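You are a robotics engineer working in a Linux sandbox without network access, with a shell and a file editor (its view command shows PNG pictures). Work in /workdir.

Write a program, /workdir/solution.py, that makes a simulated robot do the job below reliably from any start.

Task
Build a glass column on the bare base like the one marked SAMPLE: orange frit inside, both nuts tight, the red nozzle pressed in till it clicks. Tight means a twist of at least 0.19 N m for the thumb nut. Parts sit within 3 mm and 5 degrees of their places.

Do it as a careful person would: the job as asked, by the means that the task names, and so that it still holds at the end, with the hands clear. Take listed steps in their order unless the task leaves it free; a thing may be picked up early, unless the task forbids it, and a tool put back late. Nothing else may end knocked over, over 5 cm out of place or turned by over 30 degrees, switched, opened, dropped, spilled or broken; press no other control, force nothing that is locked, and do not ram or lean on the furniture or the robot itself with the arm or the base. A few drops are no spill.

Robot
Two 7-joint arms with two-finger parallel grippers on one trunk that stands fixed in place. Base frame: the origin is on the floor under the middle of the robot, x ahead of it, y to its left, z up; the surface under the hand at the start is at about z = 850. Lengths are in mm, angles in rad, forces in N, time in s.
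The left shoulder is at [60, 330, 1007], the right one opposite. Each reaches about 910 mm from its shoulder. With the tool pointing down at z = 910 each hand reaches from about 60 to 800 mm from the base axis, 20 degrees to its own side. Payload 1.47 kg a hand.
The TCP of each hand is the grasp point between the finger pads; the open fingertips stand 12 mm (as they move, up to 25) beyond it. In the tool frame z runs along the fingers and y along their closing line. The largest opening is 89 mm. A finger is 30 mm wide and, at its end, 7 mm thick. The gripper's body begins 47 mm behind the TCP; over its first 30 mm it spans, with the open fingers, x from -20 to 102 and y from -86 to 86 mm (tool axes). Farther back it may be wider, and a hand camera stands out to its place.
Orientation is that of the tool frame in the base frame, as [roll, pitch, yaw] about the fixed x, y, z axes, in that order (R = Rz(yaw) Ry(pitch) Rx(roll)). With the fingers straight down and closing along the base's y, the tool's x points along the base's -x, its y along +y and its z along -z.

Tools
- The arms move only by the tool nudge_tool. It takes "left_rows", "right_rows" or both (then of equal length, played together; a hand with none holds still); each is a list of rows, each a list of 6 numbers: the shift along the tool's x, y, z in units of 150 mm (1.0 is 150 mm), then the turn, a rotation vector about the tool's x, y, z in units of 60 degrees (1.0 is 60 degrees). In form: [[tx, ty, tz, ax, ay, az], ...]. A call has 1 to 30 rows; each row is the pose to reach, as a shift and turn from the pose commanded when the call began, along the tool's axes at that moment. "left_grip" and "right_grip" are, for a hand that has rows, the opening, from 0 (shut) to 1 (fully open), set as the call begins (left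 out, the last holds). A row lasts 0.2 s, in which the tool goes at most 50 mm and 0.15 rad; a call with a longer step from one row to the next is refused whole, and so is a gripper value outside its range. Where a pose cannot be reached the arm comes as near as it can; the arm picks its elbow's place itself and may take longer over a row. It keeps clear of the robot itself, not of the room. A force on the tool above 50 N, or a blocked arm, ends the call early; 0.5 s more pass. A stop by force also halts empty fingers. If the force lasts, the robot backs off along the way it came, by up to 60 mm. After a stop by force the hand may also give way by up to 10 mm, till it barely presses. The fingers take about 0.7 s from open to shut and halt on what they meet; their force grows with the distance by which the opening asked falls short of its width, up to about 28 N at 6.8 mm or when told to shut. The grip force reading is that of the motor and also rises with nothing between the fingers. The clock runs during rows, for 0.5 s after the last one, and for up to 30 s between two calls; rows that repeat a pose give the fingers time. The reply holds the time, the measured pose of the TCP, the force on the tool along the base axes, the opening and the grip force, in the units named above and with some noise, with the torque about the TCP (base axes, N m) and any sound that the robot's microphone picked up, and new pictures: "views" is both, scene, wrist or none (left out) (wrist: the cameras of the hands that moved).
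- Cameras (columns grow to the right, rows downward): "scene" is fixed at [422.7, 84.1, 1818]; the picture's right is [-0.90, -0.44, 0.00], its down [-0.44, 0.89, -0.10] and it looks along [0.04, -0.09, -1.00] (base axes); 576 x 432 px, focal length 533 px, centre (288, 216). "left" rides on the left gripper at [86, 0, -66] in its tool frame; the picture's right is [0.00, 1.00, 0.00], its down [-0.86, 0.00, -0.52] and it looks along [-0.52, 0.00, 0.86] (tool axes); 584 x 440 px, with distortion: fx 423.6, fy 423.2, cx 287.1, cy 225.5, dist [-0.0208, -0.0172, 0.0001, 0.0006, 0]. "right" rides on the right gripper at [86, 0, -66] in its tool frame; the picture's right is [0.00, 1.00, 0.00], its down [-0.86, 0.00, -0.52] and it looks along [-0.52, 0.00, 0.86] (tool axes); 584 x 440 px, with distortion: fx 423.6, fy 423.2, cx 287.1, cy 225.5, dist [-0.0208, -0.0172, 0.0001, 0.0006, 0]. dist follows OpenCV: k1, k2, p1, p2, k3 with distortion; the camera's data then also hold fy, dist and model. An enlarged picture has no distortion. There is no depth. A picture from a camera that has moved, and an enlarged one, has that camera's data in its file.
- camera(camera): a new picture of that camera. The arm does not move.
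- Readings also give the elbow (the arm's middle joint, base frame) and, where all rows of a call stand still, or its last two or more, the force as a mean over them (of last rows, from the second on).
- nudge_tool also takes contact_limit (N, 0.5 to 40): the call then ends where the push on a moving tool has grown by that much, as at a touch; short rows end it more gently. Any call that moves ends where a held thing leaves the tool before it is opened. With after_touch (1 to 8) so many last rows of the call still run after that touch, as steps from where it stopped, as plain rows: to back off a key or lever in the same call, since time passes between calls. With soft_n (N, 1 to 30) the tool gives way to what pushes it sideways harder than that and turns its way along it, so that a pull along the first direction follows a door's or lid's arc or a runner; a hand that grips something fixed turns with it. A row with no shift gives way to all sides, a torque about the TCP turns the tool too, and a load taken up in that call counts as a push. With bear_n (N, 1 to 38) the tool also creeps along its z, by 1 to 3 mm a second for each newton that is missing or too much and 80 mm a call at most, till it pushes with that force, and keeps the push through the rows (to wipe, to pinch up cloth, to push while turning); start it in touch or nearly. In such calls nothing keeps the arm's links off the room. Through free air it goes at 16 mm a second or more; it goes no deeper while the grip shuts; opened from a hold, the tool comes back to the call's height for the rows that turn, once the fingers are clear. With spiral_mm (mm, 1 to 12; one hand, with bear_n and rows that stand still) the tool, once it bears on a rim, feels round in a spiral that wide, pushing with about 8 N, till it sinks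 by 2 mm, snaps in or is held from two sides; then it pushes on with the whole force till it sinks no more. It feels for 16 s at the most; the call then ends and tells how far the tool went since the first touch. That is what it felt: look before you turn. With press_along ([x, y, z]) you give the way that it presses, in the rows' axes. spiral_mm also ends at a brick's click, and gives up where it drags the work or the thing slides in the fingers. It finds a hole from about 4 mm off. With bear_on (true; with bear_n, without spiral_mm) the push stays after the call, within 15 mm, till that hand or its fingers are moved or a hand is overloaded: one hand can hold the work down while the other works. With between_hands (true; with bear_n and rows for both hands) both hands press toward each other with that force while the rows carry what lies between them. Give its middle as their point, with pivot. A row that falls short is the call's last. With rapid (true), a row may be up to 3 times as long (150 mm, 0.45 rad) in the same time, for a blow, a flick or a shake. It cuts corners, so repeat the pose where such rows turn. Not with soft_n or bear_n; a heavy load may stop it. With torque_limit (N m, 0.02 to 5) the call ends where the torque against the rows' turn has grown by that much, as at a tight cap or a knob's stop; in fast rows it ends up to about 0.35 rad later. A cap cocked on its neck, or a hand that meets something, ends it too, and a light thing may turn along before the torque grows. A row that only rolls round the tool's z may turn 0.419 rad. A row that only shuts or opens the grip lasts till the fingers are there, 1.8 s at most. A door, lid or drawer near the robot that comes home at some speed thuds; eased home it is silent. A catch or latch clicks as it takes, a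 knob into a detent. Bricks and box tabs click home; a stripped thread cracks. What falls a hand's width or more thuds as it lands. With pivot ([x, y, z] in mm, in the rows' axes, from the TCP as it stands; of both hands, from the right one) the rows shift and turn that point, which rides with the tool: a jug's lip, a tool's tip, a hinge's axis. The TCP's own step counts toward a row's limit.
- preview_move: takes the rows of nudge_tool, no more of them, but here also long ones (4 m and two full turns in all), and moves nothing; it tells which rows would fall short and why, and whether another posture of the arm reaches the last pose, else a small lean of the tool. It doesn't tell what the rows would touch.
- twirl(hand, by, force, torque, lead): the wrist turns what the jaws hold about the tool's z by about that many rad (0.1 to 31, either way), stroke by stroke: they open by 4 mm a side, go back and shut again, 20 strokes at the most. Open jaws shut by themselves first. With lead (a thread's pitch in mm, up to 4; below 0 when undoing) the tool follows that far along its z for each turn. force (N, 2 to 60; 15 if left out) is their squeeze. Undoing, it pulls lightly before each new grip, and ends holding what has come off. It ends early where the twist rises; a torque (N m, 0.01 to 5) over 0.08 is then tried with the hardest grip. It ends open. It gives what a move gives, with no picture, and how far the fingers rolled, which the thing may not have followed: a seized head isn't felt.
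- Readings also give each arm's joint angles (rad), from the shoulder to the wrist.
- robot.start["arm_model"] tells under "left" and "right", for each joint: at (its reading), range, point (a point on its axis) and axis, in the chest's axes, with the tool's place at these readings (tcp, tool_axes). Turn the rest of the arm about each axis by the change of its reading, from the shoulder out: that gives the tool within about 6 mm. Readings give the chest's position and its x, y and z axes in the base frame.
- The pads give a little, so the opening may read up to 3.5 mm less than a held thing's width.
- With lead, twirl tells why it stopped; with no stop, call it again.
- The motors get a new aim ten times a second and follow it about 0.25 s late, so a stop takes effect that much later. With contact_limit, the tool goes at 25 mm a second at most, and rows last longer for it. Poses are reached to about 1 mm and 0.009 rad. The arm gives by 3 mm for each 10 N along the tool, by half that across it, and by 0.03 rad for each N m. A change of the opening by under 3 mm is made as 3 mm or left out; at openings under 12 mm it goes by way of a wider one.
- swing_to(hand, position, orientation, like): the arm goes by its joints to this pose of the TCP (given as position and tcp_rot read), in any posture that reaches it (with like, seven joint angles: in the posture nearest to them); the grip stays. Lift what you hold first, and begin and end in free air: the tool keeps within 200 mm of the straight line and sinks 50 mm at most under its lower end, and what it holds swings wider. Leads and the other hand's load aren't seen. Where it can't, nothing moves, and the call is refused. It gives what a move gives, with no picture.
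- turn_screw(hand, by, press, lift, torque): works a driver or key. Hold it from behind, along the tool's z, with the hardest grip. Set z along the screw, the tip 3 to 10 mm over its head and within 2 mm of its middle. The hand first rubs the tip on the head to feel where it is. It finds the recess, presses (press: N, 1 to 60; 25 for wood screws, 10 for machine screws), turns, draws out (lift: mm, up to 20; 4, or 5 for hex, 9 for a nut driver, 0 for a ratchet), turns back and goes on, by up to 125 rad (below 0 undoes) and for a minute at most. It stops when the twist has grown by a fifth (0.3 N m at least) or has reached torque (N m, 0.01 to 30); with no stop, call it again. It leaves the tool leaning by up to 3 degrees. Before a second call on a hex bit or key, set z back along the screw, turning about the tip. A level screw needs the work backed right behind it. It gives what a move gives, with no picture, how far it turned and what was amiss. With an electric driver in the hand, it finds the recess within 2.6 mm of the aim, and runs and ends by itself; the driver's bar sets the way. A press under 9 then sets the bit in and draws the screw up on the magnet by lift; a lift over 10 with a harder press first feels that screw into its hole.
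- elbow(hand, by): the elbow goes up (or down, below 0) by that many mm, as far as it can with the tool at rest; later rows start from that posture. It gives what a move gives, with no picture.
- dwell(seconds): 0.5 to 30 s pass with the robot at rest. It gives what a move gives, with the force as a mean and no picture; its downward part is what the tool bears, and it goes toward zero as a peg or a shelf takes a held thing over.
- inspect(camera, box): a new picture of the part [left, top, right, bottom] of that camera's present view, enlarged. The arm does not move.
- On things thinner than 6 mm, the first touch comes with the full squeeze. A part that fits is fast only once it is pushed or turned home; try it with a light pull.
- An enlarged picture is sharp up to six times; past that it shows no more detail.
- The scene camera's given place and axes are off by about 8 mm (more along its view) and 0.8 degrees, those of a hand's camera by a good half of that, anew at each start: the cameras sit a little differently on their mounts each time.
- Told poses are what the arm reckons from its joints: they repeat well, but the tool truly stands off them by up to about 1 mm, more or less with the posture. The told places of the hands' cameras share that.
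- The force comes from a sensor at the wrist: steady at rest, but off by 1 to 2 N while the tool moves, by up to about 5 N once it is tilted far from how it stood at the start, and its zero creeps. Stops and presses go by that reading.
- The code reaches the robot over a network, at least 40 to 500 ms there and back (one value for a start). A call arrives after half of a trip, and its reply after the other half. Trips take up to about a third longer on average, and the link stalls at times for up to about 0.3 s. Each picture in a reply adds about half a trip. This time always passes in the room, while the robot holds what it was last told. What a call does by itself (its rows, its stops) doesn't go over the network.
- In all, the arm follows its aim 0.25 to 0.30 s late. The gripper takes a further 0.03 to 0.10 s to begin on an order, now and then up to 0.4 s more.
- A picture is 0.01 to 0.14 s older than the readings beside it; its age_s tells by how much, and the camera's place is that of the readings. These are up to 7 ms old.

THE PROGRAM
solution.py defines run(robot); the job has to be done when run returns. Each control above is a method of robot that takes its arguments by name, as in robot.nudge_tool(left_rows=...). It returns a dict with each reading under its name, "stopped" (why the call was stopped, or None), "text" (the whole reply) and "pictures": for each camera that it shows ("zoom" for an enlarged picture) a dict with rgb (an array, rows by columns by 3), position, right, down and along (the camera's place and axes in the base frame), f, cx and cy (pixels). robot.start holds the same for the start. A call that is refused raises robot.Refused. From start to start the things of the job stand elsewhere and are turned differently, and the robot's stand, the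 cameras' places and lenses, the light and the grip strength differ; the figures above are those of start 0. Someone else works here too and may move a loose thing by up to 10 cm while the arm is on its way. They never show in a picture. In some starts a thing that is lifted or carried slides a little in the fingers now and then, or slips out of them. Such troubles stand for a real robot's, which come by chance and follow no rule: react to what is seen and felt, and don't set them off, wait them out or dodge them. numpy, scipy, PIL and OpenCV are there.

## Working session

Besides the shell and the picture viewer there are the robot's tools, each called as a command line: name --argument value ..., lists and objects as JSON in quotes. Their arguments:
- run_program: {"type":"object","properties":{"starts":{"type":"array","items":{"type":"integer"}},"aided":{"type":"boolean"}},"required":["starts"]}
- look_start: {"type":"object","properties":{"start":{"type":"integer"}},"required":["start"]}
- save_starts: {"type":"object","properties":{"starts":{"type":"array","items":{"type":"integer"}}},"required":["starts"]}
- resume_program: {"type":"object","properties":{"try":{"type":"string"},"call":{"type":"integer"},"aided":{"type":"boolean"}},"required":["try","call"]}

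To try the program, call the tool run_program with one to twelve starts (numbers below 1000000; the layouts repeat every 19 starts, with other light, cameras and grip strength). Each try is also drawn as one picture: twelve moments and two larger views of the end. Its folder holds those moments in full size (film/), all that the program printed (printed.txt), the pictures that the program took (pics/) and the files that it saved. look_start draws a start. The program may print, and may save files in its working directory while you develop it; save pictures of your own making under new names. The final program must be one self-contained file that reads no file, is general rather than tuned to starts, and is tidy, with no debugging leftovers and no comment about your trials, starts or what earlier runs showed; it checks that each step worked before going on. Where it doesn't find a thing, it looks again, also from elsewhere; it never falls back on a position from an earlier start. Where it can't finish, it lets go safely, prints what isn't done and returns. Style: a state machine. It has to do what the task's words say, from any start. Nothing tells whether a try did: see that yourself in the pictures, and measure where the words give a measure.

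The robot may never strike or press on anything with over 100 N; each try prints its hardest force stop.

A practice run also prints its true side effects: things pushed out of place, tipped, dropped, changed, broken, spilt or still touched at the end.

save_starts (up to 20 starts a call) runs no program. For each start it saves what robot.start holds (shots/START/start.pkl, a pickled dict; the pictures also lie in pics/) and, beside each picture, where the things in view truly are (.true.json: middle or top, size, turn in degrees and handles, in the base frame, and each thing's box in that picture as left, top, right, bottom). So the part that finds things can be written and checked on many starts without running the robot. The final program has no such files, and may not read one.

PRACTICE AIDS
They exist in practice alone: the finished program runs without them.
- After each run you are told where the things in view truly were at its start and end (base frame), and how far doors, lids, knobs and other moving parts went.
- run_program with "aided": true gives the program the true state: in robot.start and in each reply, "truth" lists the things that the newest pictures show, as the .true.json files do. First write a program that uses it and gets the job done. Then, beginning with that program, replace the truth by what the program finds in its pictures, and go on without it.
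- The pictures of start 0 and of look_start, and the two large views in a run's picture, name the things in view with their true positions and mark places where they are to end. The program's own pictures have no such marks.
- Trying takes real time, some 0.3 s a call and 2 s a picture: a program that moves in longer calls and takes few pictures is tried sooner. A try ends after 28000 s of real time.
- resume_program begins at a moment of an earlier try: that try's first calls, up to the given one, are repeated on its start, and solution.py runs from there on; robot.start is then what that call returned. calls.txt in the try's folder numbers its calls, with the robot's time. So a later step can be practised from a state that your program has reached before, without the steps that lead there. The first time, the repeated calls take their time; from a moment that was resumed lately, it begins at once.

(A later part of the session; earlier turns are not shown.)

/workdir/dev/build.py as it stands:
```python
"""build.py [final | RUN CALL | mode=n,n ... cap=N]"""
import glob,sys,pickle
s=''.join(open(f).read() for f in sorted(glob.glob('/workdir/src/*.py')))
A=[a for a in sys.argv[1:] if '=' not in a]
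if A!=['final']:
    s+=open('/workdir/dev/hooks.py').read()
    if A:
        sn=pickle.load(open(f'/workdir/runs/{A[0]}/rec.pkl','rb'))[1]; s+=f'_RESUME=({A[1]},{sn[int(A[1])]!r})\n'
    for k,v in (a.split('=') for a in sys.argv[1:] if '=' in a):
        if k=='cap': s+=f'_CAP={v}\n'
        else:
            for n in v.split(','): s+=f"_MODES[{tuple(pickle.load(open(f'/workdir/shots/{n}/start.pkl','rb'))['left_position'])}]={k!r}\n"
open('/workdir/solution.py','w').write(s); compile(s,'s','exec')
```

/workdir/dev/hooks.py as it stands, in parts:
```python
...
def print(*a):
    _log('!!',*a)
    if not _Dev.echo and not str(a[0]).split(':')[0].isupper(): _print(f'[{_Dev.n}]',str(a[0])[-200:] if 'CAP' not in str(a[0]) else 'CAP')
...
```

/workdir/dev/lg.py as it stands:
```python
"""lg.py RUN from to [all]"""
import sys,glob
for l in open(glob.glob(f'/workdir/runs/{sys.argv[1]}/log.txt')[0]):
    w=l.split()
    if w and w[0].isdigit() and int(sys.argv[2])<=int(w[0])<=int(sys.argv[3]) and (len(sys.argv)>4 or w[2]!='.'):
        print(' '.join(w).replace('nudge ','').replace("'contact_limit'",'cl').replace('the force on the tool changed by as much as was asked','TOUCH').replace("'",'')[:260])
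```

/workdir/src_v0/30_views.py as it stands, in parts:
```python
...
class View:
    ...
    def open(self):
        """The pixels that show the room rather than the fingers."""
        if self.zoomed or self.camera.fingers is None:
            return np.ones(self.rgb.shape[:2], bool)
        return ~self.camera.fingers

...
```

run_program --starts '[127,128,129,130,131,132,133,134,135,136,137,138]'

```text
start 127: the program ran to its end; ended at 1212 s after 559 calls; force stops 0; side effects: gc frit on the floor; picture: runs/045_start127/film.png
truly, at the start (base frame, mm): column base middle [604.0, -224.0, 927.0], turned -60.0 degrees; outlet block middle [499.0, -72.0, 866.0], turned -53.0 degrees; seal ring middle [475.0, 79.0, 854.0], turned 35.0 degrees; column tube middle [586.0, -8.0, 892.0], turned -30.0 degrees; frit middle [620.0, 211.0, 857.0], turned -16.0 degrees; inlet block middle [645.0, -79.0, 862.0], turned 86.0 degrees; thumb nut middle [502.0, 132.0, 858.0], turned -5.0 degrees; thumb nut middle [438.0, -181.0, 858.0], turned 136.0 degrees; inlet nozzle middle [712.0, -51.0, 865.0], turned 87.0 degrees; column parts board middle [600.0, 115.0, 858.0], turned -90.0 degrees
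truly, at the end (base frame, mm): column base middle [604.0, -224.0, 927.0], turned -60.0 degrees; outlet block middle [604.0, -224.0, 880.0], turned -60.0 degrees; seal ring middle [604.0, -224.0, 884.0], turned 5.0 degrees; column tube middle [605.0, -224.0, 930.0], turned -76.0 degrees; frit middle [204.0, -517.0, 7.0], turned 116.0 degrees; inlet block middle [645.0, -79.0, 862.0], turned 86.0 degrees; thumb nut middle [502.0, 132.0, 858.0], turned -5.0 degrees; thumb nut middle [438.0, -181.0, 858.0], turned 136.0 degrees; inlet nozzle middle [712.0, -51.0, 865.0], turned 87.0 degrees
truly, parts that move: dial turns from 0 (shut) to 355 (open) degrees: 0 at the start, 0 to 0 on the way, 0 at the end; heater dial turns from 0 (shut) to 140 (open) degrees: 0 at the start, 0 to 0 on the way, 0 at the end; heater switch turns from 0 (shut) to 24 (open) degrees: -0 at the start, -0 to -0 on the way, -0 at the end; lab cleaner bottle trigger turns from 0 (shut) to 20 (open) degrees: -0 at the start, -0 to -0 on the way, -0 at the end; tip drawer slides from 0 (shut) to 380 (open) mm: 0 at the start, 0 to 0 on the way, 0 at the end
INSERT: the left hand was stopped in row 12 (left hand): the held thing left the tool; the commanded pose is now the measured one
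RECOVER: the frit is not in the fingers
SEARCH: the frit is nowhere to be seen
SEARCH: the frit is nowhere to be seen
CHECK: the frit does not sit in its place
PLAN: there is no safe way to move the frit
PLAN: there is no safe way to move the frit
PLAN: there is no safe way to move the frit
CHECK: the frit does not sit in its place
PLAN: there is no safe way to move the frit
PLAN: there is no safe way to move the frit
PLAN: there is no safe way to move the frit
Not done: frit not fitted, inlet block not fitted, thumb nut not fitted, thumb nut not fitted, nozzle not fitted, nuts not tight.

start 128: the program ran to its end; ended at 1440 s after 663 calls; force stops 0; side effects: none; picture: runs/045_start128/film.png
truly, at the start (base frame, mm): column base middle [516.0, -198.0, 927.0], turned -21.0 degrees; outlet block middle [640.0, -309.0, 866.0], turned -59.0 degrees; seal ring middle [605.0, 46.0, 870.0], turned 164.0 degrees; column tube middle [456.0, 130.0, 892.0], turned 1.0 degrees; frit middle [598.0, -30.0, 874.0], turned -166.0 degrees; inlet block middle [680.0, -129.0, 862.0], turned 75.0 degrees; thumb nut middle [718.0, 78.0, 858.0], turned 21.0 degrees; thumb nut middle [442.0, 7.0, 858.0], turned 110.0 degrees; inlet nozzle middle [664.0, -217.0, 865.0], turned 71.0 degrees; column parts board middle [630.0, 46.0, 858.0], turned -77.0 degrees
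truly, at the end (base frame, mm): column base middle [517.0, -198.0, 927.0], turned -21.0 degrees; outlet block middle [517.0, -198.0, 880.0], turned 158.0 degrees; seal ring middle [517.0, -199.0, 884.0], turned -23.0 degrees; column tube middle [517.0, -198.0, 930.0], turned -22.0 degrees; frit middle [516.0, -198.0, 904.0], turned -162.0 degrees; inlet block middle [517.0, -198.0, 977.0], turned -21.0 degrees; thumb nut middle [549.0, -210.0, 997.0], turned 130.0 degrees; thumb nut middle [485.0, -186.0, 997.0], turned 179.0 degrees; inlet nozzle middle [516.0, -198.0, 996.0], turned 29.0 degrees
truly, parts that move: dial turns from 0 (shut) to 355 (open) degrees: 0 at the start, 0 to 0 on the way, 0 at the end; lab cleaner bottle trigger turns from 0 (shut) to 20 (open) degrees: -0 at the start, -0 to -0 on the way, -0 at the end; balance switch turns from 0 (shut) to 24 (open) degrees: -0 at the start, -0 to -0 on the way, -0 at the end; heater dial turns from 0 (shut) to 140 (open) degrees: 0 at the start, 0 to 0 on the way, 0 at the end; tare key slides from 0 (shut) to 3 (open) mm: -0 at the start, -0 to -0 on the way, -0 at the end
PICK: the seal ring is not where it was
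The column is built.

start 129: the program ran to its end; ended at 1419 s after 692 calls; force stops 0; side effects: none; picture: runs/045_start129/film.png
truly, at the start (base frame, mm): column base middle [610.0, -126.0, 927.0], turned -92.0 degrees; outlet block middle [468.0, -289.0, 866.0], turned 113.0 degrees; seal ring middle [607.0, 198.0, 870.0], turned -21.0 degrees; column tube middle [529.0, -2.0, 892.0], turned 139.0 degrees; frit middle [588.0, 46.0, 858.0], turned 87.0 degrees; inlet block middle [494.0, 320.0, 862.0], turned -100.0 degrees; thumb nut middle [712.0, -45.0, 858.0], turned -69.0 degrees; thumb nut middle [527.0, -67.0, 858.0], turned -105.0 degrees; inlet nozzle middle [502.0, -143.0, 865.0], turned 74.0 degrees; lab cleaner bottle trigger middle [793.0, -245.0, 1030.0], turned to -0.0 degrees (shut 0.0, open 20.0); column parts board middle [544.0, 172.0, 858.0], turned -91.0 degrees; lab cleaner bottle middle [820.0, -260.0, 962.0], turned -30.0 degrees
truly, at the end (base frame, mm): column base middle [611.0, -126.0, 927.0], turned -92.0 degrees; outlet block middle [611.0, -125.0, 880.0], turned -92.0 degrees; seal ring middle [610.0, -126.0, 884.0], turned 53.0 degrees; inlet block middle [610.0, -126.0, 977.0], turned -92.0 degrees; thumb nut middle [609.0, -160.0, 997.0], turned 69.0 degrees; thumb nut middle [612.0, -92.0, 997.0], turned 9.0 degrees; inlet nozzle middle [610.0, -126.0, 996.0], turned 94.0 degrees
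truly, parts that move: lab cleaner bottle trigger turns from 0 (shut) to 20 (open) degrees: -0 at the start, -0 to -0 on the way, -0 at the end; dial turns from 0 (shut) to 355 (open) degrees: 0 at the start, 0 to 0 on the way, 0 at the end; balance switch turns from 0 (shut) to 24 (open) degrees: -0 at the start, -0 to -0 on the way, -0 at the end; heater dial turns from 0 (shut) to 140 (open) degrees: 0 at the start, 0 to 0 on the way, 0 at the end
CHECK: the seal ring does not sit in its place
CHECK: the seal ring does not sit in its place
The column is built.

start 130: the program ran to its end; ended at 1236 s after 554 calls; force stops 0; side effects: none; picture: runs/045_start130/film.png
truly, at the start (base frame, mm): column base middle [440.0, -151.0, 927.0], turned -89.0 degrees; outlet block middle [520.0, -287.0, 866.0], turned 53.0 degrees; seal ring middle [497.0, 186.0, 863.0], turned -105.0 degrees; column tube middle [432.0, 146.0, 892.0], turned -112.0 degrees; frit middle [509.0, 119.0, 874.0], turned 60.0 degrees; inlet block middle [599.0, -169.0, 862.0], turned 32.0 degrees; thumb nut middle [442.0, 52.0, 858.0], turned -112.0 degrees; thumb nut middle [598.0, -78.0, 858.0], turned 127.0 degrees; inlet nozzle middle [489.0, -33.0, 865.0], turned 8.0 degrees; column parts board middle [578.0, 126.0, 858.0], turned -95.0 degrees
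truly, at the end (base frame, mm): column base middle [439.0, -151.0, 927.0], turned -88.0 degrees; outlet block middle [439.0, -150.0, 880.0], turned 92.0 degrees; seal ring middle [439.0, -150.0, 884.0], turned 12.0 degrees; column tube middle [439.0, -150.0, 930.0], turned -127.0 degrees; frit middle [440.0, -150.0, 904.0], turned 58.0 degrees; inlet block middle [439.0, -150.0, 977.0], turned 92.0 degrees; thumb nut middle [438.0, -117.0, 997.0], turned 10.0 degrees; thumb nut middle [440.0, -185.0, 997.0], turned -127.0 degrees; inlet nozzle middle [439.0, -151.0, 996.0], turned 62.0 degrees
truly, parts that move: dial turns from 0 (shut) to 355 (open) degrees: 0 at the start, 0 to 0 on the way, 0 at the end; heater dial turns from 0 (shut) to 140 (open) degrees: 0 at the start, 0 to 0 on the way, 0 at the end; lab cleaner bottle trigger turns from 0 (shut) to 20 (open) degrees: -0 at the start, -0 to -0 on the way, -0 at the end; balance switch turns from 0 (shut) to 24 (open) degrees: -0 at the start, -0 to -0 on the way, -0 at the end
The column is built.

start 131: the program ran to its end; ended at 1214 s after 569 calls; force stops 0; side effects: none; picture: runs/045_start131/film.png
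truly, at the start (base frame, mm): column base middle [567.0, -111.0, 927.0], turned 109.0 degrees; outlet block middle [552.0, -250.0, 866.0], turned 173.0 degrees; seal ring middle [698.0, -34.0, 854.0], turned 17.0 degrees; column tube middle [532.0, 204.0, 892.0], turned -122.0 degrees; frit middle [466.0, 199.0, 858.0], turned 142.0 degrees; inlet block middle [717.0, 64.0, 865.0], turned 164.0 degrees; thumb nut middle [618.0, 205.0, 874.0], turned -35.0 degrees; thumb nut middle [637.0, 16.0, 858.0], turned -95.0 degrees; inlet nozzle middle [552.0, 35.0, 865.0], turned -138.0 degrees; column parts board middle [658.0, 152.0, 858.0], turned -84.0 degrees
truly, at the end (base frame, mm): column base middle [567.0, -110.0, 927.0], turned 108.0 degrees; outlet block middle [567.0, -110.0, 880.0], turned -72.0 degrees; seal ring middle [567.0, -110.0, 884.0], turned 63.0 degrees; column tube middle [567.0, -110.0, 930.0], turned -72.0 degrees; frit middle [567.0, -111.0, 904.0], turned 97.0 degrees; inlet block middle [568.0, -110.0, 977.0], turned 108.0 degrees; thumb nut middle [557.0, -77.0, 997.0], turned 55.0 degrees; thumb nut middle [577.0, -142.0, 997.0], turned 30.0 degrees; inlet nozzle middle [568.0, -110.0, 996.0], turned -62.0 degrees
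truly, parts that move: dial turns from 0 (shut) to 355 (open) degrees: 0 at the start, 0 to 0 on the way, 0 at the end; heater switch turns from 0 (shut) to 24 (open) degrees: -0 at the start, -0 to -0 on the way, -0 at the end; lab cleaner bottle trigger turns from 0 (shut) to 20 (open) degrees: -0 at the start, -0 to -0 on the way, -0 at the end; tip drawer slides from 0 (shut) to 380 (open) mm: 0 at the start, 0 to 0 on the way, 0 at the end
The column is built.

start 132: the program ran to its end; ended at 1352 s after 550 calls; force stops 0; side effects: none; picture: runs/045_start132/film.png
truly, at the start (base frame, mm): column base middle [393.0, -440.0, 927.0], turned 169.0 degrees; outlet block middle [496.0, -285.0, 866.0], turned 162.0 degrees; seal ring middle [452.0, -212.0, 854.0], turned -93.0 degrees; column tube middle [348.0, -177.0, 892.0], turned 5.0 degrees; frit middle [600.0, -77.0, 858.0], turned 177.0 degrees; inlet block middle [595.0, -167.0, 862.0], turned 110.0 degrees; thumb nut middle [383.0, 31.0, 861.0], turned 52.0 degrees; thumb nut middle [336.0, -225.0, 858.0], turned -93.0 degrees; inlet nozzle middle [524.0, -185.0, 865.0], turned -82.0 degrees; column parts board middle [474.0, 24.0, 858.0], turned -95.0 degrees; beaker middle [710.0, -120.0, 898.0], turned -90.0 degrees; beaker middle [730.0, -20.0, 886.0], turned -90.0 degrees; tube cap middle [700.0, 200.0, 964.0], turned 175.0 degrees; sample tube middle [700.0, 200.0, 910.0], turned 175.0 degrees; tube cap middle [700.0, 242.0, 964.0], turned 175.0 degrees; tube rack middle [700.0, 200.0, 877.0], turned -90.0 degrees
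truly, at the end (base frame, mm): column base middle [386.0, -438.0, 927.0], turned 160.0 degrees; outlet block middle [386.0, -438.0, 880.0], turned 160.0 degrees; seal ring middle [387.0, -438.0, 884.0], turned -137.0 degrees; column tube middle [386.0, -438.0, 930.0], turned -59.0 degrees; frit middle [386.0, -438.0, 904.0], turned 51.0 degrees; inlet block middle [387.0, -438.0, 977.0], turned 160.0 degrees; thumb nut middle [418.0, -450.0, 997.0], turned -58.0 degrees; thumb nut middle [354.0, -427.0, 997.0], turned -36.0 degrees; inlet nozzle middle [386.0, -438.0, 996.0], turned -123.0 degrees
truly, parts that move: dial turns from 0 (shut) to 355 (open) degrees: 0 at the start, 0 to 0 on the way, 0 at the end; heater switch turns from 0 (shut) to 24 (open) degrees: -0 at the start, -0 to -0 on the way, -0 at the end; balance switch turns from 0 (shut) to 24 (open) degrees: -0 at the start, -0 to -0 on the way, -0 at the end
The column is built.

start 133: the program ran to its end; ended at 2051 s after 833 calls; force stops 0; side effects: none; picture: runs/045_start133/film.png
truly, at the start (base frame, mm): column base middle [553.0, -140.0, 927.0], turned -179.0 degrees; outlet block middle [494.0, -267.0, 866.0], turned 6.0 degrees; seal ring middle [633.0, -16.0, 854.0], turned -37.0 degrees; column tube middle [513.0, 29.0, 892.0], turned -72.0 degrees; frit middle [439.0, 257.0, 858.0], turned -7.0 degrees; inlet block middle [519.0, -42.0, 862.0], turned 13.0 degrees; thumb nut middle [491.0, 287.0, 862.0], turned 25.0 degrees; thumb nut middle [660.0, 175.0, 874.0], turned 158.0 degrees; inlet nozzle middle [658.0, -84.0, 865.0], turned 164.0 degrees; column parts board middle [594.0, 188.0, 858.0], turned -109.0 degrees; lab cleaner bottle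 trigger middle [743.0, -295.0, 1030.0], turned to -0.0 degrees (shut 0.0, open 20.0)
truly, at the end (base frame, mm): column base middle [554.0, -140.0, 927.0], turned 180.0 degrees; outlet block middle [554.0, -140.0, 880.0], turned 180.0 degrees; seal ring middle [554.0, -140.0, 884.0], turned 170.0 degrees; column tube middle [554.0, -140.0, 930.0], turned -72.0 degrees; frit middle [554.0, -141.0, 904.0], turned -40.0 degrees; inlet block middle [554.0, -140.0, 977.0], turned 0.0 degrees; thumb nut middle [588.0, -140.0, 997.0], turned -136.0 degrees; thumb nut middle [520.0, -140.0, 997.0], turned -134.0 degrees; inlet nozzle middle [554.0, -140.0, 996.0], turned 60.0 degrees
truly, parts that move: lab cleaner bottle trigger turns from 0 (shut) to 20 (open) degrees: -0 at the start, -0 to -0 on the way, -0 at the end; dial turns from 0 (shut) to 355 (open) degrees: 0 at the start, 0 to 0 on the way, 0 at the end; balance switch turns from 0 (shut) to 24 (open) degrees: -0 at the start, -0 to -0 on the way, -0 at the end; tare key slides from 0 (shut) to 3 (open) mm: -0 at the start, -0 to -0 on the way, -0 at the end; heater dial turns from 0 (shut) to 140 (open) degrees: 0 at the start, 0 to 0 on the way, 0 at the end; vortex switch turns from 0 (shut) to 24 (open) degrees: -0 at the start, -0 to -0 on the way, -0 at the end; vortex speed dial turns from 0 (shut) to 120 (open) degrees: 0 at the start, 0 to 0 on the way, 0 at the end
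PICK: the frit is not where it was
INSERT: the right hand was stopped in row 6 (right hand): the held thing left the tool; the commanded pose is now the measured one
RECOVER: the inlet block is not in the fingers
PICK: the inlet block is not in the fingers
CHECK: the inlet block does not sit in its place
The column is built.

start 134: the program ran to its end; ended at 1319 s after 580 calls; force stops 0; side effects: none; picture: runs/045_start134/film.png
truly, at the start (base frame, mm): column base middle [624.0, -186.0, 927.0], turned -90.0 degrees; outlet block middle [476.0, -353.0, 866.0], turned -134.0 degrees; seal ring middle [704.0, -87.0, 854.0], turned -81.0 degrees; column tube middle [492.0, -226.0, 892.0], turned -32.0 degrees; frit middle [495.0, -99.0, 858.0], turned -178.0 degrees; inlet block middle [716.0, 19.0, 862.0], turned -92.0 degrees; thumb nut middle [585.0, -40.0, 858.0], turned -14.0 degrees; thumb nut middle [434.0, -64.0, 858.0], turned -133.0 degrees; inlet nozzle middle [528.0, -112.0, 865.0], turned 175.0 degrees; column parts board middle [600.0, 115.0, 858.0], turned -90.0 degrees
truly, at the end (base frame, mm): column base middle [623.0, -186.0, 927.0], turned -90.0 degrees; outlet block middle [623.0, -185.0, 880.0], turned -90.0 degrees; seal ring middle [623.0, -185.0, 884.0], turned -147.0 degrees; column tube middle [623.0, -186.0, 930.0], turned -3.0 degrees; frit middle [623.0, -186.0, 904.0], turned -178.0 degrees; inlet block middle [623.0, -186.0, 977.0], turned -91.0 degrees; thumb nut middle [624.0, -152.0, 997.0], turned 89.0 degrees; thumb nut middle [623.0, -220.0, 997.0], turned -9.0 degrees; inlet nozzle middle [623.0, -186.0, 996.0], turned -130.0 degrees
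truly, parts that move: dial turns from 0 (shut) to 355 (open) degrees: 0 at the start, 0 to 0 on the way, 0 at the end; lab cleaner bottle trigger turns from 0 (shut) to 20 (open) degrees: -0 at the start, -0 to -0 on the way, -0 at the end; heater dial turns from 0 (shut) to 140 (open) degrees: 0 at the start, 0 to 0 on the way, 0 at the end; heater switch turns from 0 (shut) to 24 (open) degrees: -0 at the start, -0 to -0 on the way, -0 at the end; balance switch turns from 0 (shut) to 24 (open) degrees: -0 at the start, -0 to -0 on the way, -0 at the end; base cupboard door turns from 0 (shut) to 105 (open) degrees: 0 at the start, 0 to 0 on the way, 0 at the end
The column is built.

start 135: the program ran to its end; ended at 1455 s after 613 calls; force stops 0; side effects: none; picture: runs/045_start135/film.png
truly, at the start (base frame, mm): column base middle [561.0, -381.0, 927.0], turned 137.0 degrees; outlet block middle [695.0, -286.0, 866.0], turned -151.0 degrees; seal ring middle [594.0, 47.0, 870.0], turned -164.0 degrees; column tube middle [762.0, -169.0, 892.0], turned 120.0 degrees; frit middle [660.0, -184.0, 858.0], turned -39.0 degrees; inlet block middle [585.0, -189.0, 862.0], turned -23.0 degrees; thumb nut middle [804.0, 88.0, 862.0], turned 79.0 degrees; thumb nut middle [559.0, -75.0, 858.0], turned -35.0 degrees; inlet nozzle middle [529.0, 57.0, 865.0], turned 57.0 degrees; column parts board middle [667.0, 73.0, 858.0], turned -107.0 degrees
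truly, at the end (base frame, mm): column base middle [563.0, -379.0, 927.0], turned 135.0 degrees; outlet block middle [563.0, -379.0, 880.0], turned -45.0 degrees; seal ring middle [564.0, -378.0, 884.0], turned -52.0 degrees; column tube middle [564.0, -379.0, 930.0], turned 80.0 degrees; frit middle [564.0, -379.0, 904.0], turned -67.0 degrees; inlet block middle [563.0, -379.0, 977.0], turned -45.0 degrees; thumb nut middle [539.0, -355.0, 997.0], turned -115.0 degrees; thumb nut middle [587.0, -403.0, 997.0], turned 117.0 degrees; inlet nozzle middle [563.0, -379.0, 996.0], turned -25.0 degrees
truly, parts that move: dial turns from 0 (shut) to 355 (open) degrees: 0 at the start, 0 to 0 on the way, 0 at the end; lab cleaner bottle trigger turns from 0 (shut) to 20 (open) degrees: -0 at the start, -0 to -0 on the way, -0 at the end
The column is built.

start 136: the program ran to its end; ended at 1769 s after 784 calls; force stops 0; side effects: none; picture: runs/045_start136/film.png
truly, at the start (base frame, mm): column base middle [495.0, -111.0, 927.0], turned -144.0 degrees; outlet block middle [391.0, -271.0, 866.0], turned -103.0 degrees; seal ring middle [544.0, -10.0, 854.0], turned 58.0 degrees; column tube middle [377.0, 217.0, 892.0], turned 143.0 degrees; frit middle [387.0, -73.0, 858.0], turned -52.0 degrees; inlet block middle [314.0, -43.0, 862.0], turned 29.0 degrees; thumb nut middle [552.0, 218.0, 858.0], turned -156.0 degrees; thumb nut middle [346.0, 73.0, 858.0], turned 45.0 degrees; inlet nozzle middle [503.0, -220.0, 865.0], turned 53.0 degrees; column parts board middle [487.0, 84.0, 858.0], turned -83.0 degrees; tube cap middle [650.0, 300.0, 964.0], turned 175.0 degrees; beaker middle [660.0, -20.0, 898.0], turned -90.0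 degrees; tube cap middle [650.0, 342.0, 964.0], turned 175.0 degrees; beaker middle [680.0, 80.0, 886.0], turned -90.0 degrees; sponge middle [650.0, -240.0, 866.0]; lab cleaner bottle middle [670.0, -360.0, 962.0], turned -30.0 degrees
truly, at the end (base frame, mm): column base middle [501.0, -111.0, 927.0], turned -144.0 degrees; outlet block middle [501.0, -111.0, 880.0], turned -144.0 degrees; seal ring middle [501.0, -111.0, 884.0], turned -67.0 degrees; column tube middle [501.0, -111.0, 930.0], turned 73.0 degrees; frit middle [501.0, -111.0, 904.0], turned -33.0 degrees; inlet block middle [501.0, -111.0, 977.0], turned 36.0 degrees; thumb nut middle [473.0, -131.0, 997.0], turned -69.0 degrees; thumb nut middle [528.0, -91.0, 997.0], turned 112.0 degrees; inlet nozzle middle [501.0, -111.0, 996.0], turned 51.0 degrees; hand pipette middle [640.0, 500.0, 985.0], turned -90.0 degrees
truly, parts that move: dial turns from 0 (shut) to 355 (open) degrees: 0 at the start, 0 to 0 on the way, 0 at the end; lab cleaner bottle trigger turns from 0 (shut) to 20 (open) degrees: -0 at the start, -0 to -0 on the way, -0 at the end; heater switch turns from 0 (shut) to 24 (open) degrees: -0 at the start, -0 to -0 on the way, -0 at the end; heater dial turns from 0 (shut) to 140 (open) degrees: 0 at the start, 0 to 0 on the way, 0 at the end; vortex speed dial turns from 0 (shut) to 120 (open) degrees: 0 at the start, 0 to 0 on the way, 0 at the end; balance switch turns from 0 (shut) to 24 (open) degrees: -0 at the start, -0 to -0 on the way, -0 at the end; tare key slides from 0 (shut) to 3 (open) mm: -0 at the start, -0 to -0 on the way, -0 at the end
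PICK: the thumb nut is not where it was
PICK: the thumb nut is not where it was
INSERT: the robot refused a call: it found no way there; nothing moved
INSERT: the robot refused a call: it found no way there; nothing moved
SET_DOWN: the robot refused a call: it found no way there; nothing moved
The column is built.

start 137: the program ran to its end; ended at 1936 s after 952 calls; force stops 0; side effects: none; picture: runs/045_start137/film.png
truly, at the start (base frame, mm): column base middle [411.0, 57.0, 927.0], turned -92.0 degrees; outlet block middle [626.0, -131.0, 866.0], turned -30.0 degrees; seal ring middle [415.0, -48.0, 854.0], turned -74.0 degrees; column tube middle [527.0, -180.0, 892.0], turned -38.0 degrees; frit middle [568.0, 61.0, 858.0], turned -54.0 degrees; inlet block middle [470.0, 270.0, 862.0], turned -164.0 degrees; thumb nut middle [603.0, -44.0, 858.0], turned 36.0 degrees; thumb nut middle [635.0, 26.0, 858.0], turned 28.0 degrees; inlet nozzle middle [434.0, 210.0, 865.0], turned -139.0 degrees; column parts board middle [550.0, 165.0, 858.0], turned -90.0 degrees
truly, at the end (base frame, mm): column base middle [411.0, 57.0, 927.0], turned -93.0 degrees; outlet block middle [411.0, 58.0, 880.0], turned 87.0 degrees; seal ring middle [411.0, 58.0, 884.0], turned 148.0 degrees; column tube middle [411.0, 58.0, 930.0], turned -10.0 degrees; frit middle [412.0, 58.0, 904.0], turned 20.0 degrees; inlet block middle [411.0, 58.0, 977.0], turned 87.0 degrees; thumb nut middle [409.0, 24.0, 997.0], turned 162.0 degrees; thumb nut middle [413.0, 91.0, 997.0], turned 156.0 degrees; inlet nozzle middle [411.0, 58.0, 996.0], turned 140.0 degrees
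truly, parts that move: dial turns from 0 (shut) to 355 (open) degrees: 0 at the start, 0 to 0 on the way, 0 at the end; lab cleaner bottle trigger turns from 0 (shut) to 20 (open) degrees: -0 at the start, -0 to -0 on the way, -0 at the end; heater switch turns from 0 (shut) to 24 (open) degrees: -0 at the start, -0 to -0 on the way, -0 at the end; base cupboard door turns from 0 (shut) to 105 (open) degrees: 0 at the start, 0 to 0 on the way, 0 at the end; balance switch turns from 0 (shut) to 24 (open) degrees: -0 at the start, -0 to -0 on the way, -0 at the end; heater dial turns from 0 (shut) to 140 (open) degrees: 0 at the start, 0 to 0 on the way, 0 at the end; tip drawer slides from 0 (shut) to 380 (open) mm: 0 at the start, 0 to 0 on the way, 0 at the end; vortex speed dial turns from 0 (shut) to 120 (open) degrees: 0 at the start, 0 to 0 on the way, 0 at the end
CHECK: the seal ring does not sit in its place
PICK: the outlet block is not where it was
PICK: the outlet block is not where it was
CHECK: the outlet block does not sit in its place
PICK: the outlet block is not where it was
PICK: the inlet block is not where it was
PICK: the left hand was stopped in row 4 (left hand): the held thing left the tool; the commanded pose is now the measured one
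RECOVER: the thumb nut is not in the fingers
The column is built.

start 138: the program ran to its end; ended at 1228 s after 582 calls; force stops 0; side effects: none; picture: runs/045_start138/film.png
truly, at the start (base frame, mm): column base middle [588.0, -197.0, 927.0], turned -170.0 degrees; outlet block middle [467.0, -386.0, 866.0], turned 165.0 degrees; seal ring middle [638.0, -43.0, 854.0], turned -95.0 degrees; column tube middle [408.0, 146.0, 892.0], turned -4.0 degrees; frit middle [466.0, -22.0, 858.0], turned -8.0 degrees; inlet block middle [670.0, 64.0, 862.0], turned 57.0 degrees; thumb nut middle [428.0, -259.0, 858.0], turned -168.0 degrees; thumb nut middle [555.0, 113.0, 874.0], turned -172.0 degrees; inlet nozzle middle [415.0, -170.0, 865.0], turned -68.0 degrees; column parts board middle [550.0, 65.0, 858.0], turned -90.0 degrees
truly, at the end (base frame, mm): column base middle [588.0, -196.0, 927.0], turned -171.0 degrees; outlet block middle [589.0, -196.0, 880.0], turned -170.0 degrees; seal ring middle [589.0, -197.0, 884.0], turned 156.0 degrees; column tube middle [589.0, -196.0, 930.0], turned -40.0 degrees; frit middle [590.0, -196.0, 904.0], turned -135.0 degrees; inlet block middle [589.0, -197.0, 977.0], turned 10.0 degrees; thumb nut middle [622.0, -191.0, 997.0], turned -55.0 degrees; thumb nut middle [555.0, -202.0, 997.0], turned -92.0 degrees; inlet nozzle middle [589.0, -197.0, 996.0], turned -92.0 degrees
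truly, parts that move: dial turns from 0 (shut) to 355 (open) degrees: 0 at the start, 0 to 0 on the way, 0 at the end; lab cleaner bottle trigger turns from 0 (shut) to 20 (open) degrees: -0 at the start, -0 to -0 on the way, -0 at the end; vortex speed dial turns from 0 (shut) to 120 (open) degrees: 0 at the start, 0 to 0 on the way, 0 at the end; heater switch turns from 0 (shut) to 24 (open) degrees: -0 at the start, -0 to -0 on the way, -0 at the end
The column is built.
```

```bash
cd /workdir; ls runs/045_start129 runs/045_start129/film; head -c 600 runs/045_start127/calls.txt; echo; grep -n -i -E "thud|left the" runs/045_start127/calls.txt | head; python3 - <<'E'
import glob
from PIL import Image
F=sorted(glob.glob('/workdir/runs/045_start129/pics/*.png'),key=lambda f:int(f.split('/')[-1].split('_')[0]))
im=Image.new('RGB',(1168,440))
for i,f in enumerate(F[-2:]): im.paste(Image.open(f),(584*i,0))
im.save('/workdir/v/a.png')
E
```

```text
runs/045_start129:
calls.txt
film
film.png
pics
printed.txt
solution.py

runs/045_start129/film:
00_0s.png
01_32s.png
02_67s.png
03_140s.png
04_197s.png
05_287s.png
06_456s.png
07_629s.png
08_879s.png
09_1073s.png
10_1257s.png
11_1419s.png
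1 1.7 s swing_to
2 3.4 s swing_to
3 5.0 s swing_to
4 6.0 s nudge_tool
5 6.9 s nudge_tool
6 8.5 s swing_to
7 10.3 s swing_to
8 11.8 s swing_to
9 12.8 s nudge_tool
10 13.0 s camera
11 15.7 s swing_to
12 18.4 s swing_to
13 20.2 s nudge_tool
14 21.9 s swing_to
15 24.1 s swing_to
16 25.1 s nudge_tool
17 26.8 s swing_to
18 28.6 s swing_to
19 29.5 s nudge_tool
20 31.8 s swing_to
21 32.7 s nudge_tool
22 34.9 s swing_to
23 35.8 s nudge_tool
24 37.9 s swing_to
25 38.8 s nudge_tool
26 41.1 s swing_to
27 42.9 s nudge_tool
28 44.6 s swing_to
29 45.6 s nudge_tool
30 47.8 s swing_to
31 49.8 s swing_to
32 51.
```

View /workdir/v/a.png

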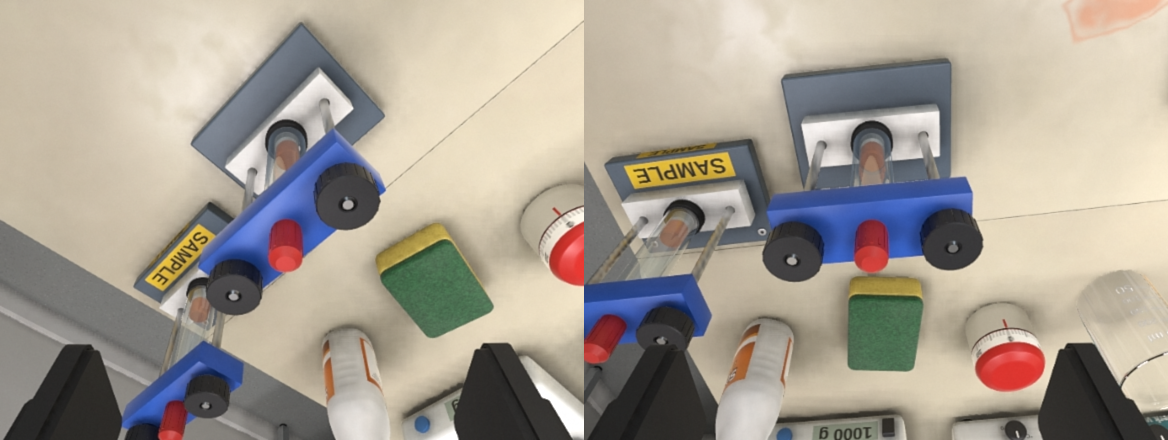

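```bash
cd /workdir; cat > dev/sheet.py <<'E'
import glob,sys
from PIL import Image,ImageDraw
F=sorted(glob.glob(f'/workdir/runs/{sys.argv[1]}/pics/*.png'),key=lambda f:int(f.split('/')[-1].split('_')[0]))
I=eval('__import__("numpy").r_['+sys.argv[2]+']'); w=int(sys.argv[3]) if len(sys.argv)>3 else 292; h=w*440//584; c=1460//w
im=Image.new('RGB',(c*w,h*-(-len(I)//c)))
for k,i in enumerate(I):
    t=Image.open(F[i]).resize((w,h)); ImageDraw.Draw(t).text((3,3),f'{i} '+F[i].split('/')[-1],fill='red'); im.paste(t,(k%c*w,k//c*h))
im.save('/workdir/v/a.png'); print(len(F),''.join(f.split('_')[-1][0] for f in F))
E
python3 dev/sheet.py 045_start137 17:42
```

```text
204 slrsllllllllrrrrrrrrrrrrrrrrlllllllllrrrrrrrrrrrrlllllllllllllrrrrrrrrrrrrrllllllllrrrrrrrrllllllllrrrrrrrrrrrrrrrrrrllllllllllllllllllrrrrrrrrlllllllllllrrrrrrrrrrllllllllrrrrrrrrllllllllllllllllllllllll
```

View /workdir/v/a.png

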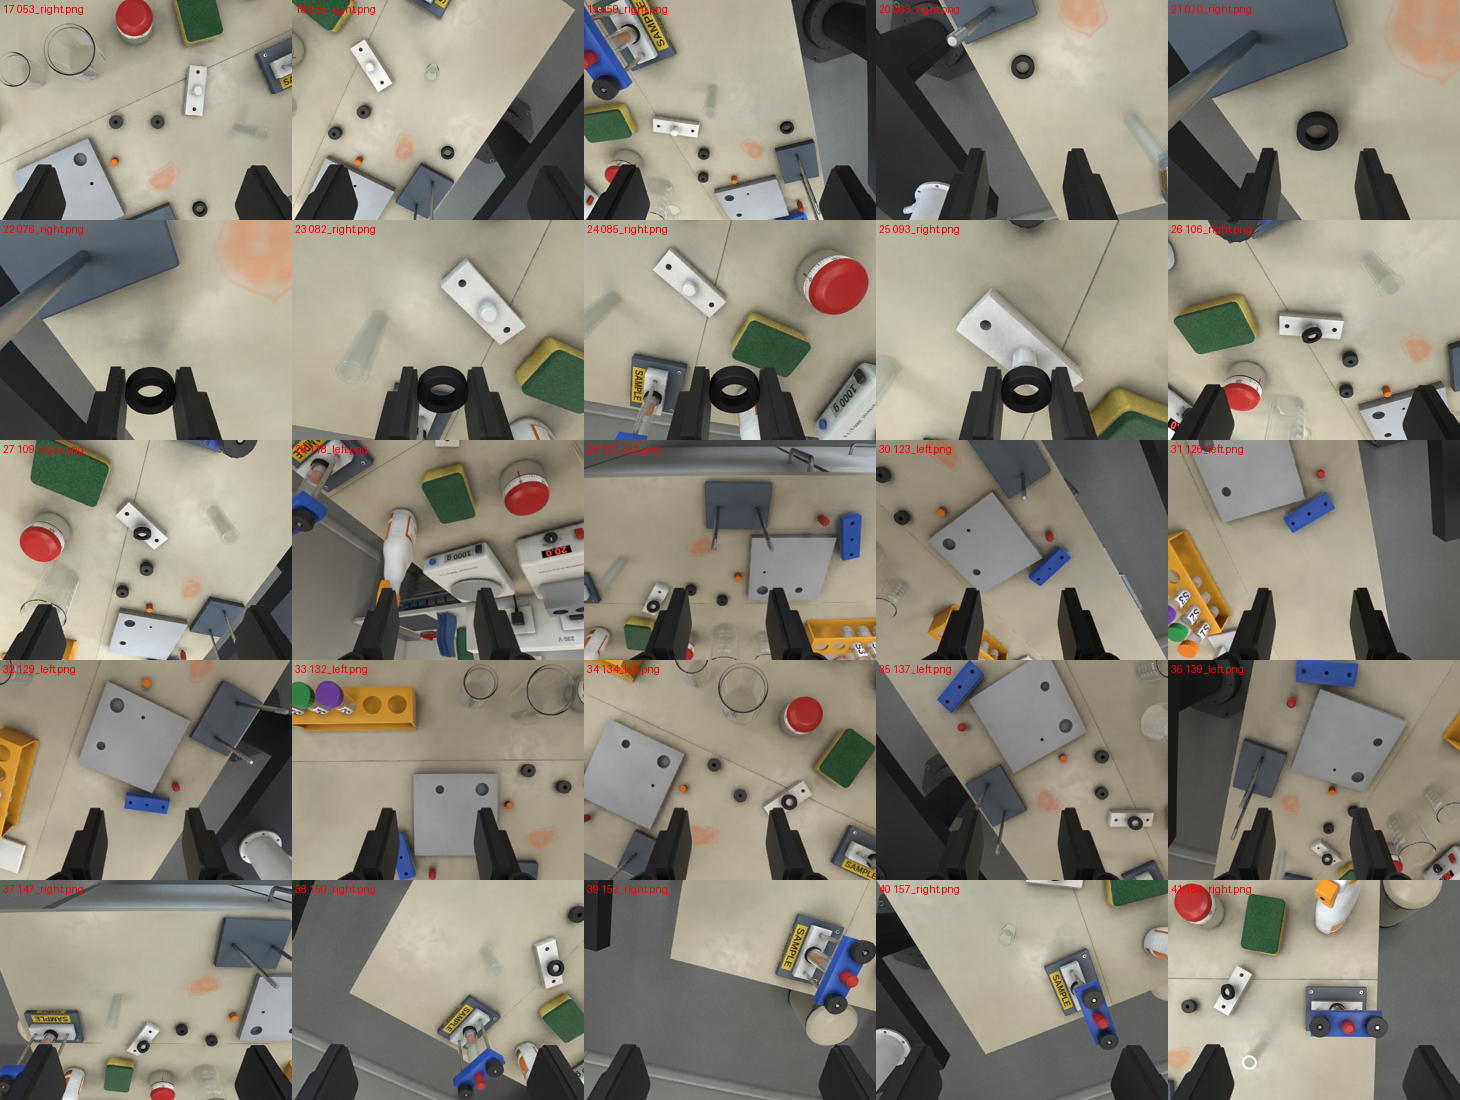

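```bash
cd /workdir; python3 dev/sheet.py 045_start137 45:54,70:75,91:94,107:110
```

```text
204 slrsllllllllrrrrrrrrrrrrrrrrlllllllllrrrrrrrrrrrrlllllllllllllrrrrrrrrrrrrrllllllllrrrrrrrrllllllllrrrrrrrrrrrrrrrrrrllllllllllllllllllrrrrrrrrlllllllllllrrrrrrrrrrllllllllrrrrrrrrllllllllllllllllllllllll
```

View /workdir/v/a.png

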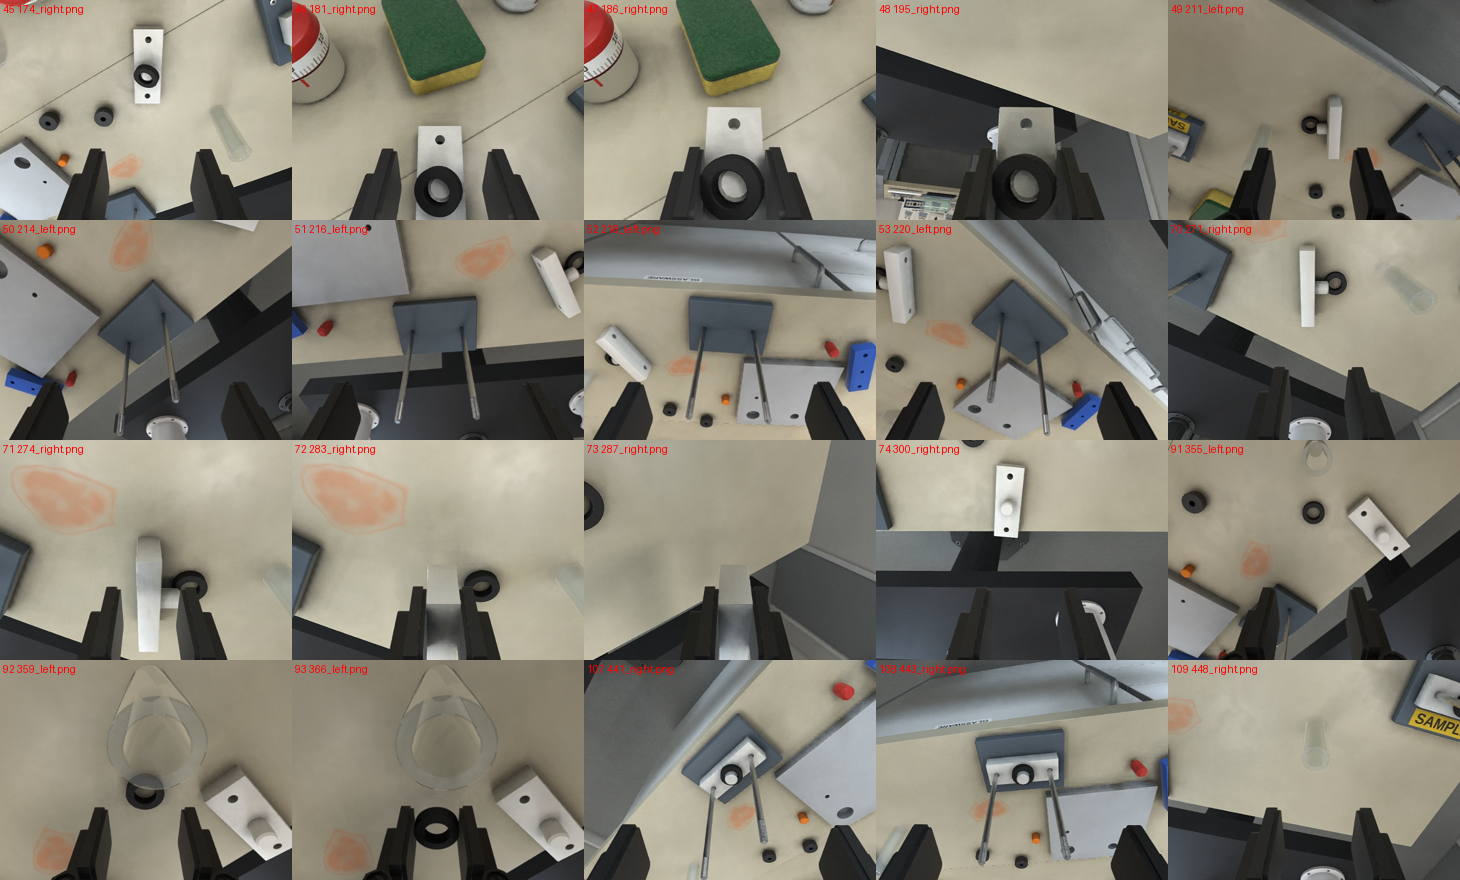

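```bash
cd /workdir; python3 dev/build.py cap=480; for r in 043_start109 043_start124; do python3 dev/lg.py $r 70 92 a | grep -v -e swing -e wrist | cut -c1-150 | awk '/hand seal/{n++} n>=2' | head -14; done
```

```text
74 164 hand seal ring [-0.2 -0.3 23.2] moved [-0. -0.1 -0. ] pitch -0.1 s 0.53
74 164 part outlet block [ 640.4 -310. 865.6] tilt 0.0 s 0.57 raw 0.57
75 165 . r 1 {cl: 5} p [641.0, -309.8, 912.5] F [0.0, 0.0, 0.0] Mz -0.01 w 24.8 3.1
76 168 . r 6 {cl: 3.0} p [641.7, -309.5, 905.3] F [0.2, 0.1, 0.9] Mz -0.02 w 24.8 3.2 row 6 (right hand): TOUCH
77 169 . r 11 {cl: 4} p [641.6, -309.5, 905.0] F [0.1, 0.0, 0.0] Mz -0.01 w 25.6 4.5 row 4 (right hand): TOUCH
78 172 . r 10 {cl: 6} p [641.5, -309.9, 898.6] F [-0.1, -0.2, 0.7] Mz -0.01 w 25.9 6.4 row 9 (right hand): TOUCH
79 173 . r 1 {right_grip: 0.47} p [641.5, -309.9, 898.6] F [0.1, -0.2, 0.1] Mz -0.02 w 41.6 0.1
80 175 . r 4 {cl: 5} p [641.0, -309.6, 933.6] F [0.0, 0.1, 0.0] Mz -0.01 w 41.6 0.1
81 178 . r 10 p [640.7, -309.5, 1047.9] F [0.1, 0.0, -0.3] Mz -0.01 w 41.6 0.0
81 178 CHECK 0
83 183 . r 1 {right_grip: 1.0} p [570.5, -292.3, 1050.0] F [0.2, 0.0, -0.2] Mz 0.0 w 88.3 0.0
86 192 part outlet block [ 641.6 -309.5 865.6] tilt 0.0 s 0.54 raw 0.54
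86 192 check seal ring [ 642.3 -309.2 877.6] tilt 9.0 s 0.60 off [-0.1 -0.7 8. ]
86 192 PRESS 0
75 148 hand seal ring [ 0.4 0. 21.9] moved [-0. -0. 0.] pitch -0.3 s 0.50
75 148 part outlet block [ 448. -386.5 865.5] tilt 0.0 s 0.63 raw 0.63
76 150 . r 1 {cl: 5} p [448.0, -386.7, 911.7] F [0.3, 0.3, 0.2] Mz -0.01 w 25.5 3.6
77 150 . r 1 {cl: 5} p [447.9, -385.6, 911.7] F [0.0, 0.3, 0.1] Mz -0.01 w 25.5 4.2
78 151 . r 1 {cl: 5} p [447.6, -386.9, 911.4] F [-0.1, 0.4, 0.2] Mz 0.0 w 25.5 3.9
79 152 . r 1 {cl: 5} p [447.7, -385.6, 911.1] F [-0.2, 0.2, -0.1] Mz 0.0 w 25.5 3.6
80 154 . r 6 {cl: 3.0} p [448.1, -386.5, 905.2] F [-0.1, 0.3, 0.2] Mz 0.0 w 25.5 3.5 row 6 (right hand): TOUCH
81 158 . r 4 {bear_n: 6, spiral_mm: 3} p [448.0, -386.2, 892.4] F [0.0, 0.3, 1.3] Mz 0.0 w 26.1 3.6 row 4 (right hand): it sank and bears again, or is
82 159 . r 1 {right_grip: 0.47} p [448.0, -386.2, 892.3] F [0.2, 0.3, 0.4] Mz -0.01 w 41.7 0.0
83 161 . r 4 {cl: 5} p [448.1, -386.1, 927.4] F [-0.2, 0.1, 0.0] Mz -0.01 w 41.7 0.1
84 164 . r 11 p [447.6, -386.0, 1048.6] F [-0.1, 0.3, -0.2] Mz 0.0 w 41.7 0.0
84 164 CHECK 0
86 166 . r 1 {right_grip: 1.0} p [456.6, -458.7, 1048.7] F [0.1, 0.3, -0.1] Mz -0.01 w 88.8 0.1
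89 169 part outlet block [ 448.1 -385.6 865.5] tilt 0.0 s 0.50 raw 0.50
```

run_program --starts '[137,129]' --aided true

```text
start 137: the program ran to its end; ended at 482 s after 239 calls; force stops 0; side effects: none; picture: runs/046_start137/film.png
truly, at the start (base frame, mm): column base middle [411.0, 57.0, 927.0], turned -92.0 degrees; outlet block middle [626.0, -131.0, 866.0], turned -30.0 degrees; seal ring middle [415.0, -48.0, 854.0], turned -74.0 degrees; column tube middle [527.0, -180.0, 892.0], turned -38.0 degrees; frit middle [568.0, 61.0, 858.0], turned -54.0 degrees; inlet block middle [470.0, 270.0, 862.0], turned -164.0 degrees; thumb nut middle [603.0, -44.0, 858.0], turned 36.0 degrees; thumb nut middle [635.0, 26.0, 858.0], turned 28.0 degrees; inlet nozzle middle [434.0, 210.0, 865.0], turned -139.0 degrees; column parts board middle [550.0, 165.0, 858.0], turned -90.0 degrees
truly, at the end (base frame, mm): column base middle [411.0, 58.0, 927.0], turned -92.0 degrees; outlet block middle [412.0, 58.0, 880.0], turned -91.0 degrees; seal ring middle [412.0, 58.0, 884.0], turned -102.0 degrees; column tube middle [412.0, 58.0, 930.0], turned -2.0 degrees; frit middle [568.0, 61.0, 858.0], turned -54.0 degrees; inlet block middle [470.0, 270.0, 862.0], turned -164.0 degrees; thumb nut middle [603.0, -44.0, 858.0], turned 36.0 degrees; thumb nut middle [635.0, 26.0, 858.0], turned 28.0 degrees; inlet nozzle middle [434.0, 210.0, 865.0], turned -139.0 degrees; column parts board middle [550.0, 165.0, 858.0], turned -90.0 degrees; beaker middle [760.0, 30.0, 898.0], turned -90.0 degrees; beaker middle [780.0, 130.0, 886.0], turned -90.0 degrees; dial middle [780.0, -80.0, 898.0], turned to 0.0 degrees (shut 0.0, open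 355.0); kitchen timer middle [780.0, -80.0, 867.0], turned -90.0 degrees; sponge middle [750.0, -190.0, 866.0]; sample tube middle [750.0, 350.0, 910.0], turned 175.0 degrees
truly, parts that move: dial turns from 0 (shut) to 355 (open) degrees: 0 at the start, 0 to 0 on the way, 0 at the end; lab cleaner bottle trigger turns from 0 (shut) to 20 (open) degrees: -0 at the start, -0 to -0 on the way, -0 at the end; heater switch turns from 0 (shut) to 24 (open) degrees: -0 at the start, -0 to -0 on the way, -0 at the end; base cupboard door turns from 0 (shut) to 105 (open) degrees: 0 at the start, 0 to 0 on the way, 0 at the end; balance switch turns from 0 (shut) to 24 (open) degrees: -0 at the start, -0 to -0 on the way, -0 at the end; heater dial turns from 0 (shut) to 140 (open) degrees: 0 at the start, 0 to 0 on the way, 0 at the end
[240] CAP
real 617 cpu 102

start 129: the program ran to its end; ended at 487 s after 240 calls; force stops 0; side effects: gc outlet is still touched; picture: runs/046_start129/film.png
truly, at the start (base frame, mm): column base middle [610.0, -126.0, 927.0], turned -92.0 degrees; outlet block middle [468.0, -289.0, 866.0], turned 113.0 degrees; seal ring middle [607.0, 198.0, 870.0], turned -21.0 degrees; column tube middle [529.0, -2.0, 892.0], turned 139.0 degrees; frit middle [588.0, 46.0, 858.0], turned 87.0 degrees; inlet block middle [494.0, 320.0, 862.0], turned -100.0 degrees; thumb nut middle [712.0, -45.0, 858.0], turned -69.0 degrees; thumb nut middle [527.0, -67.0, 858.0], turned -105.0 degrees; inlet nozzle middle [502.0, -143.0, 865.0], turned 74.0 degrees; lab cleaner bottle trigger middle [793.0, -245.0, 1030.0], turned to -0.0 degrees (shut 0.0, open 20.0); column parts board middle [544.0, 172.0, 858.0],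 turned -91.0 degrees; lab cleaner bottle middle [820.0, -260.0, 962.0], turned -30.0 degrees
truly, at the end (base frame, mm): column base middle [610.0, -126.0, 927.0], turned -92.0 degrees; outlet block middle [610.0, -126.0, 923.0], turned 88.0 degrees; seal ring middle [611.0, -127.0, 927.0], turned -125.0 degrees; column tube middle [529.0, -2.0, 892.0], turned 139.0 degrees; frit middle [588.0, 46.0, 858.0], turned 87.0 degrees; inlet block middle [494.0, 320.0, 862.0], turned -100.0 degrees; thumb nut middle [712.0, -45.0, 858.0], turned -69.0 degrees; thumb nut middle [527.0, -67.0, 858.0], turned -105.0 degrees; inlet nozzle middle [502.0, -143.0, 865.0], turned 74.0 degrees; sponge middle [800.0, -140.0, 866.0]; lab cleaner bottle trigger middle [793.0, -245.0, 1030.0], turned to -0.0 degrees (shut 0.0, open 20.0); dial middle [830.0, -30.0, 898.0], turned to 0.0 degrees (shut 0.0, open 355.0); kitchen timer middle [830.0, -30.0, 867.0], turned -90.0 degrees; lab cleaner bottle middle [820.0, -260.0, 962.0], turned -30.0 degrees; beaker middle [810.0, 80.0, 898.0], turned -90.0 degrees; column parts board middle [544.0, 172.0, 858.0], turned -90.0 degrees
truly, parts that move: lab cleaner bottle trigger turns from 0 (shut) to 20 (open) degrees: -0 at the start, -0 to -0 on the way, -0 at the end; dial turns from 0 (shut) to 355 (open) degrees: 0 at the start, 0 to 0 on the way, 0 at the end; balance switch turns from 0 (shut) to 24 (open) degrees: -0 at the start, -0 to -0 on the way, -0 at the end; heater dial turns from 0 (shut) to 140 (open) degrees: 0 at the start, 0 to 0 on the way, 0 at the end
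[241] CAP
real 614 cpu 107
```

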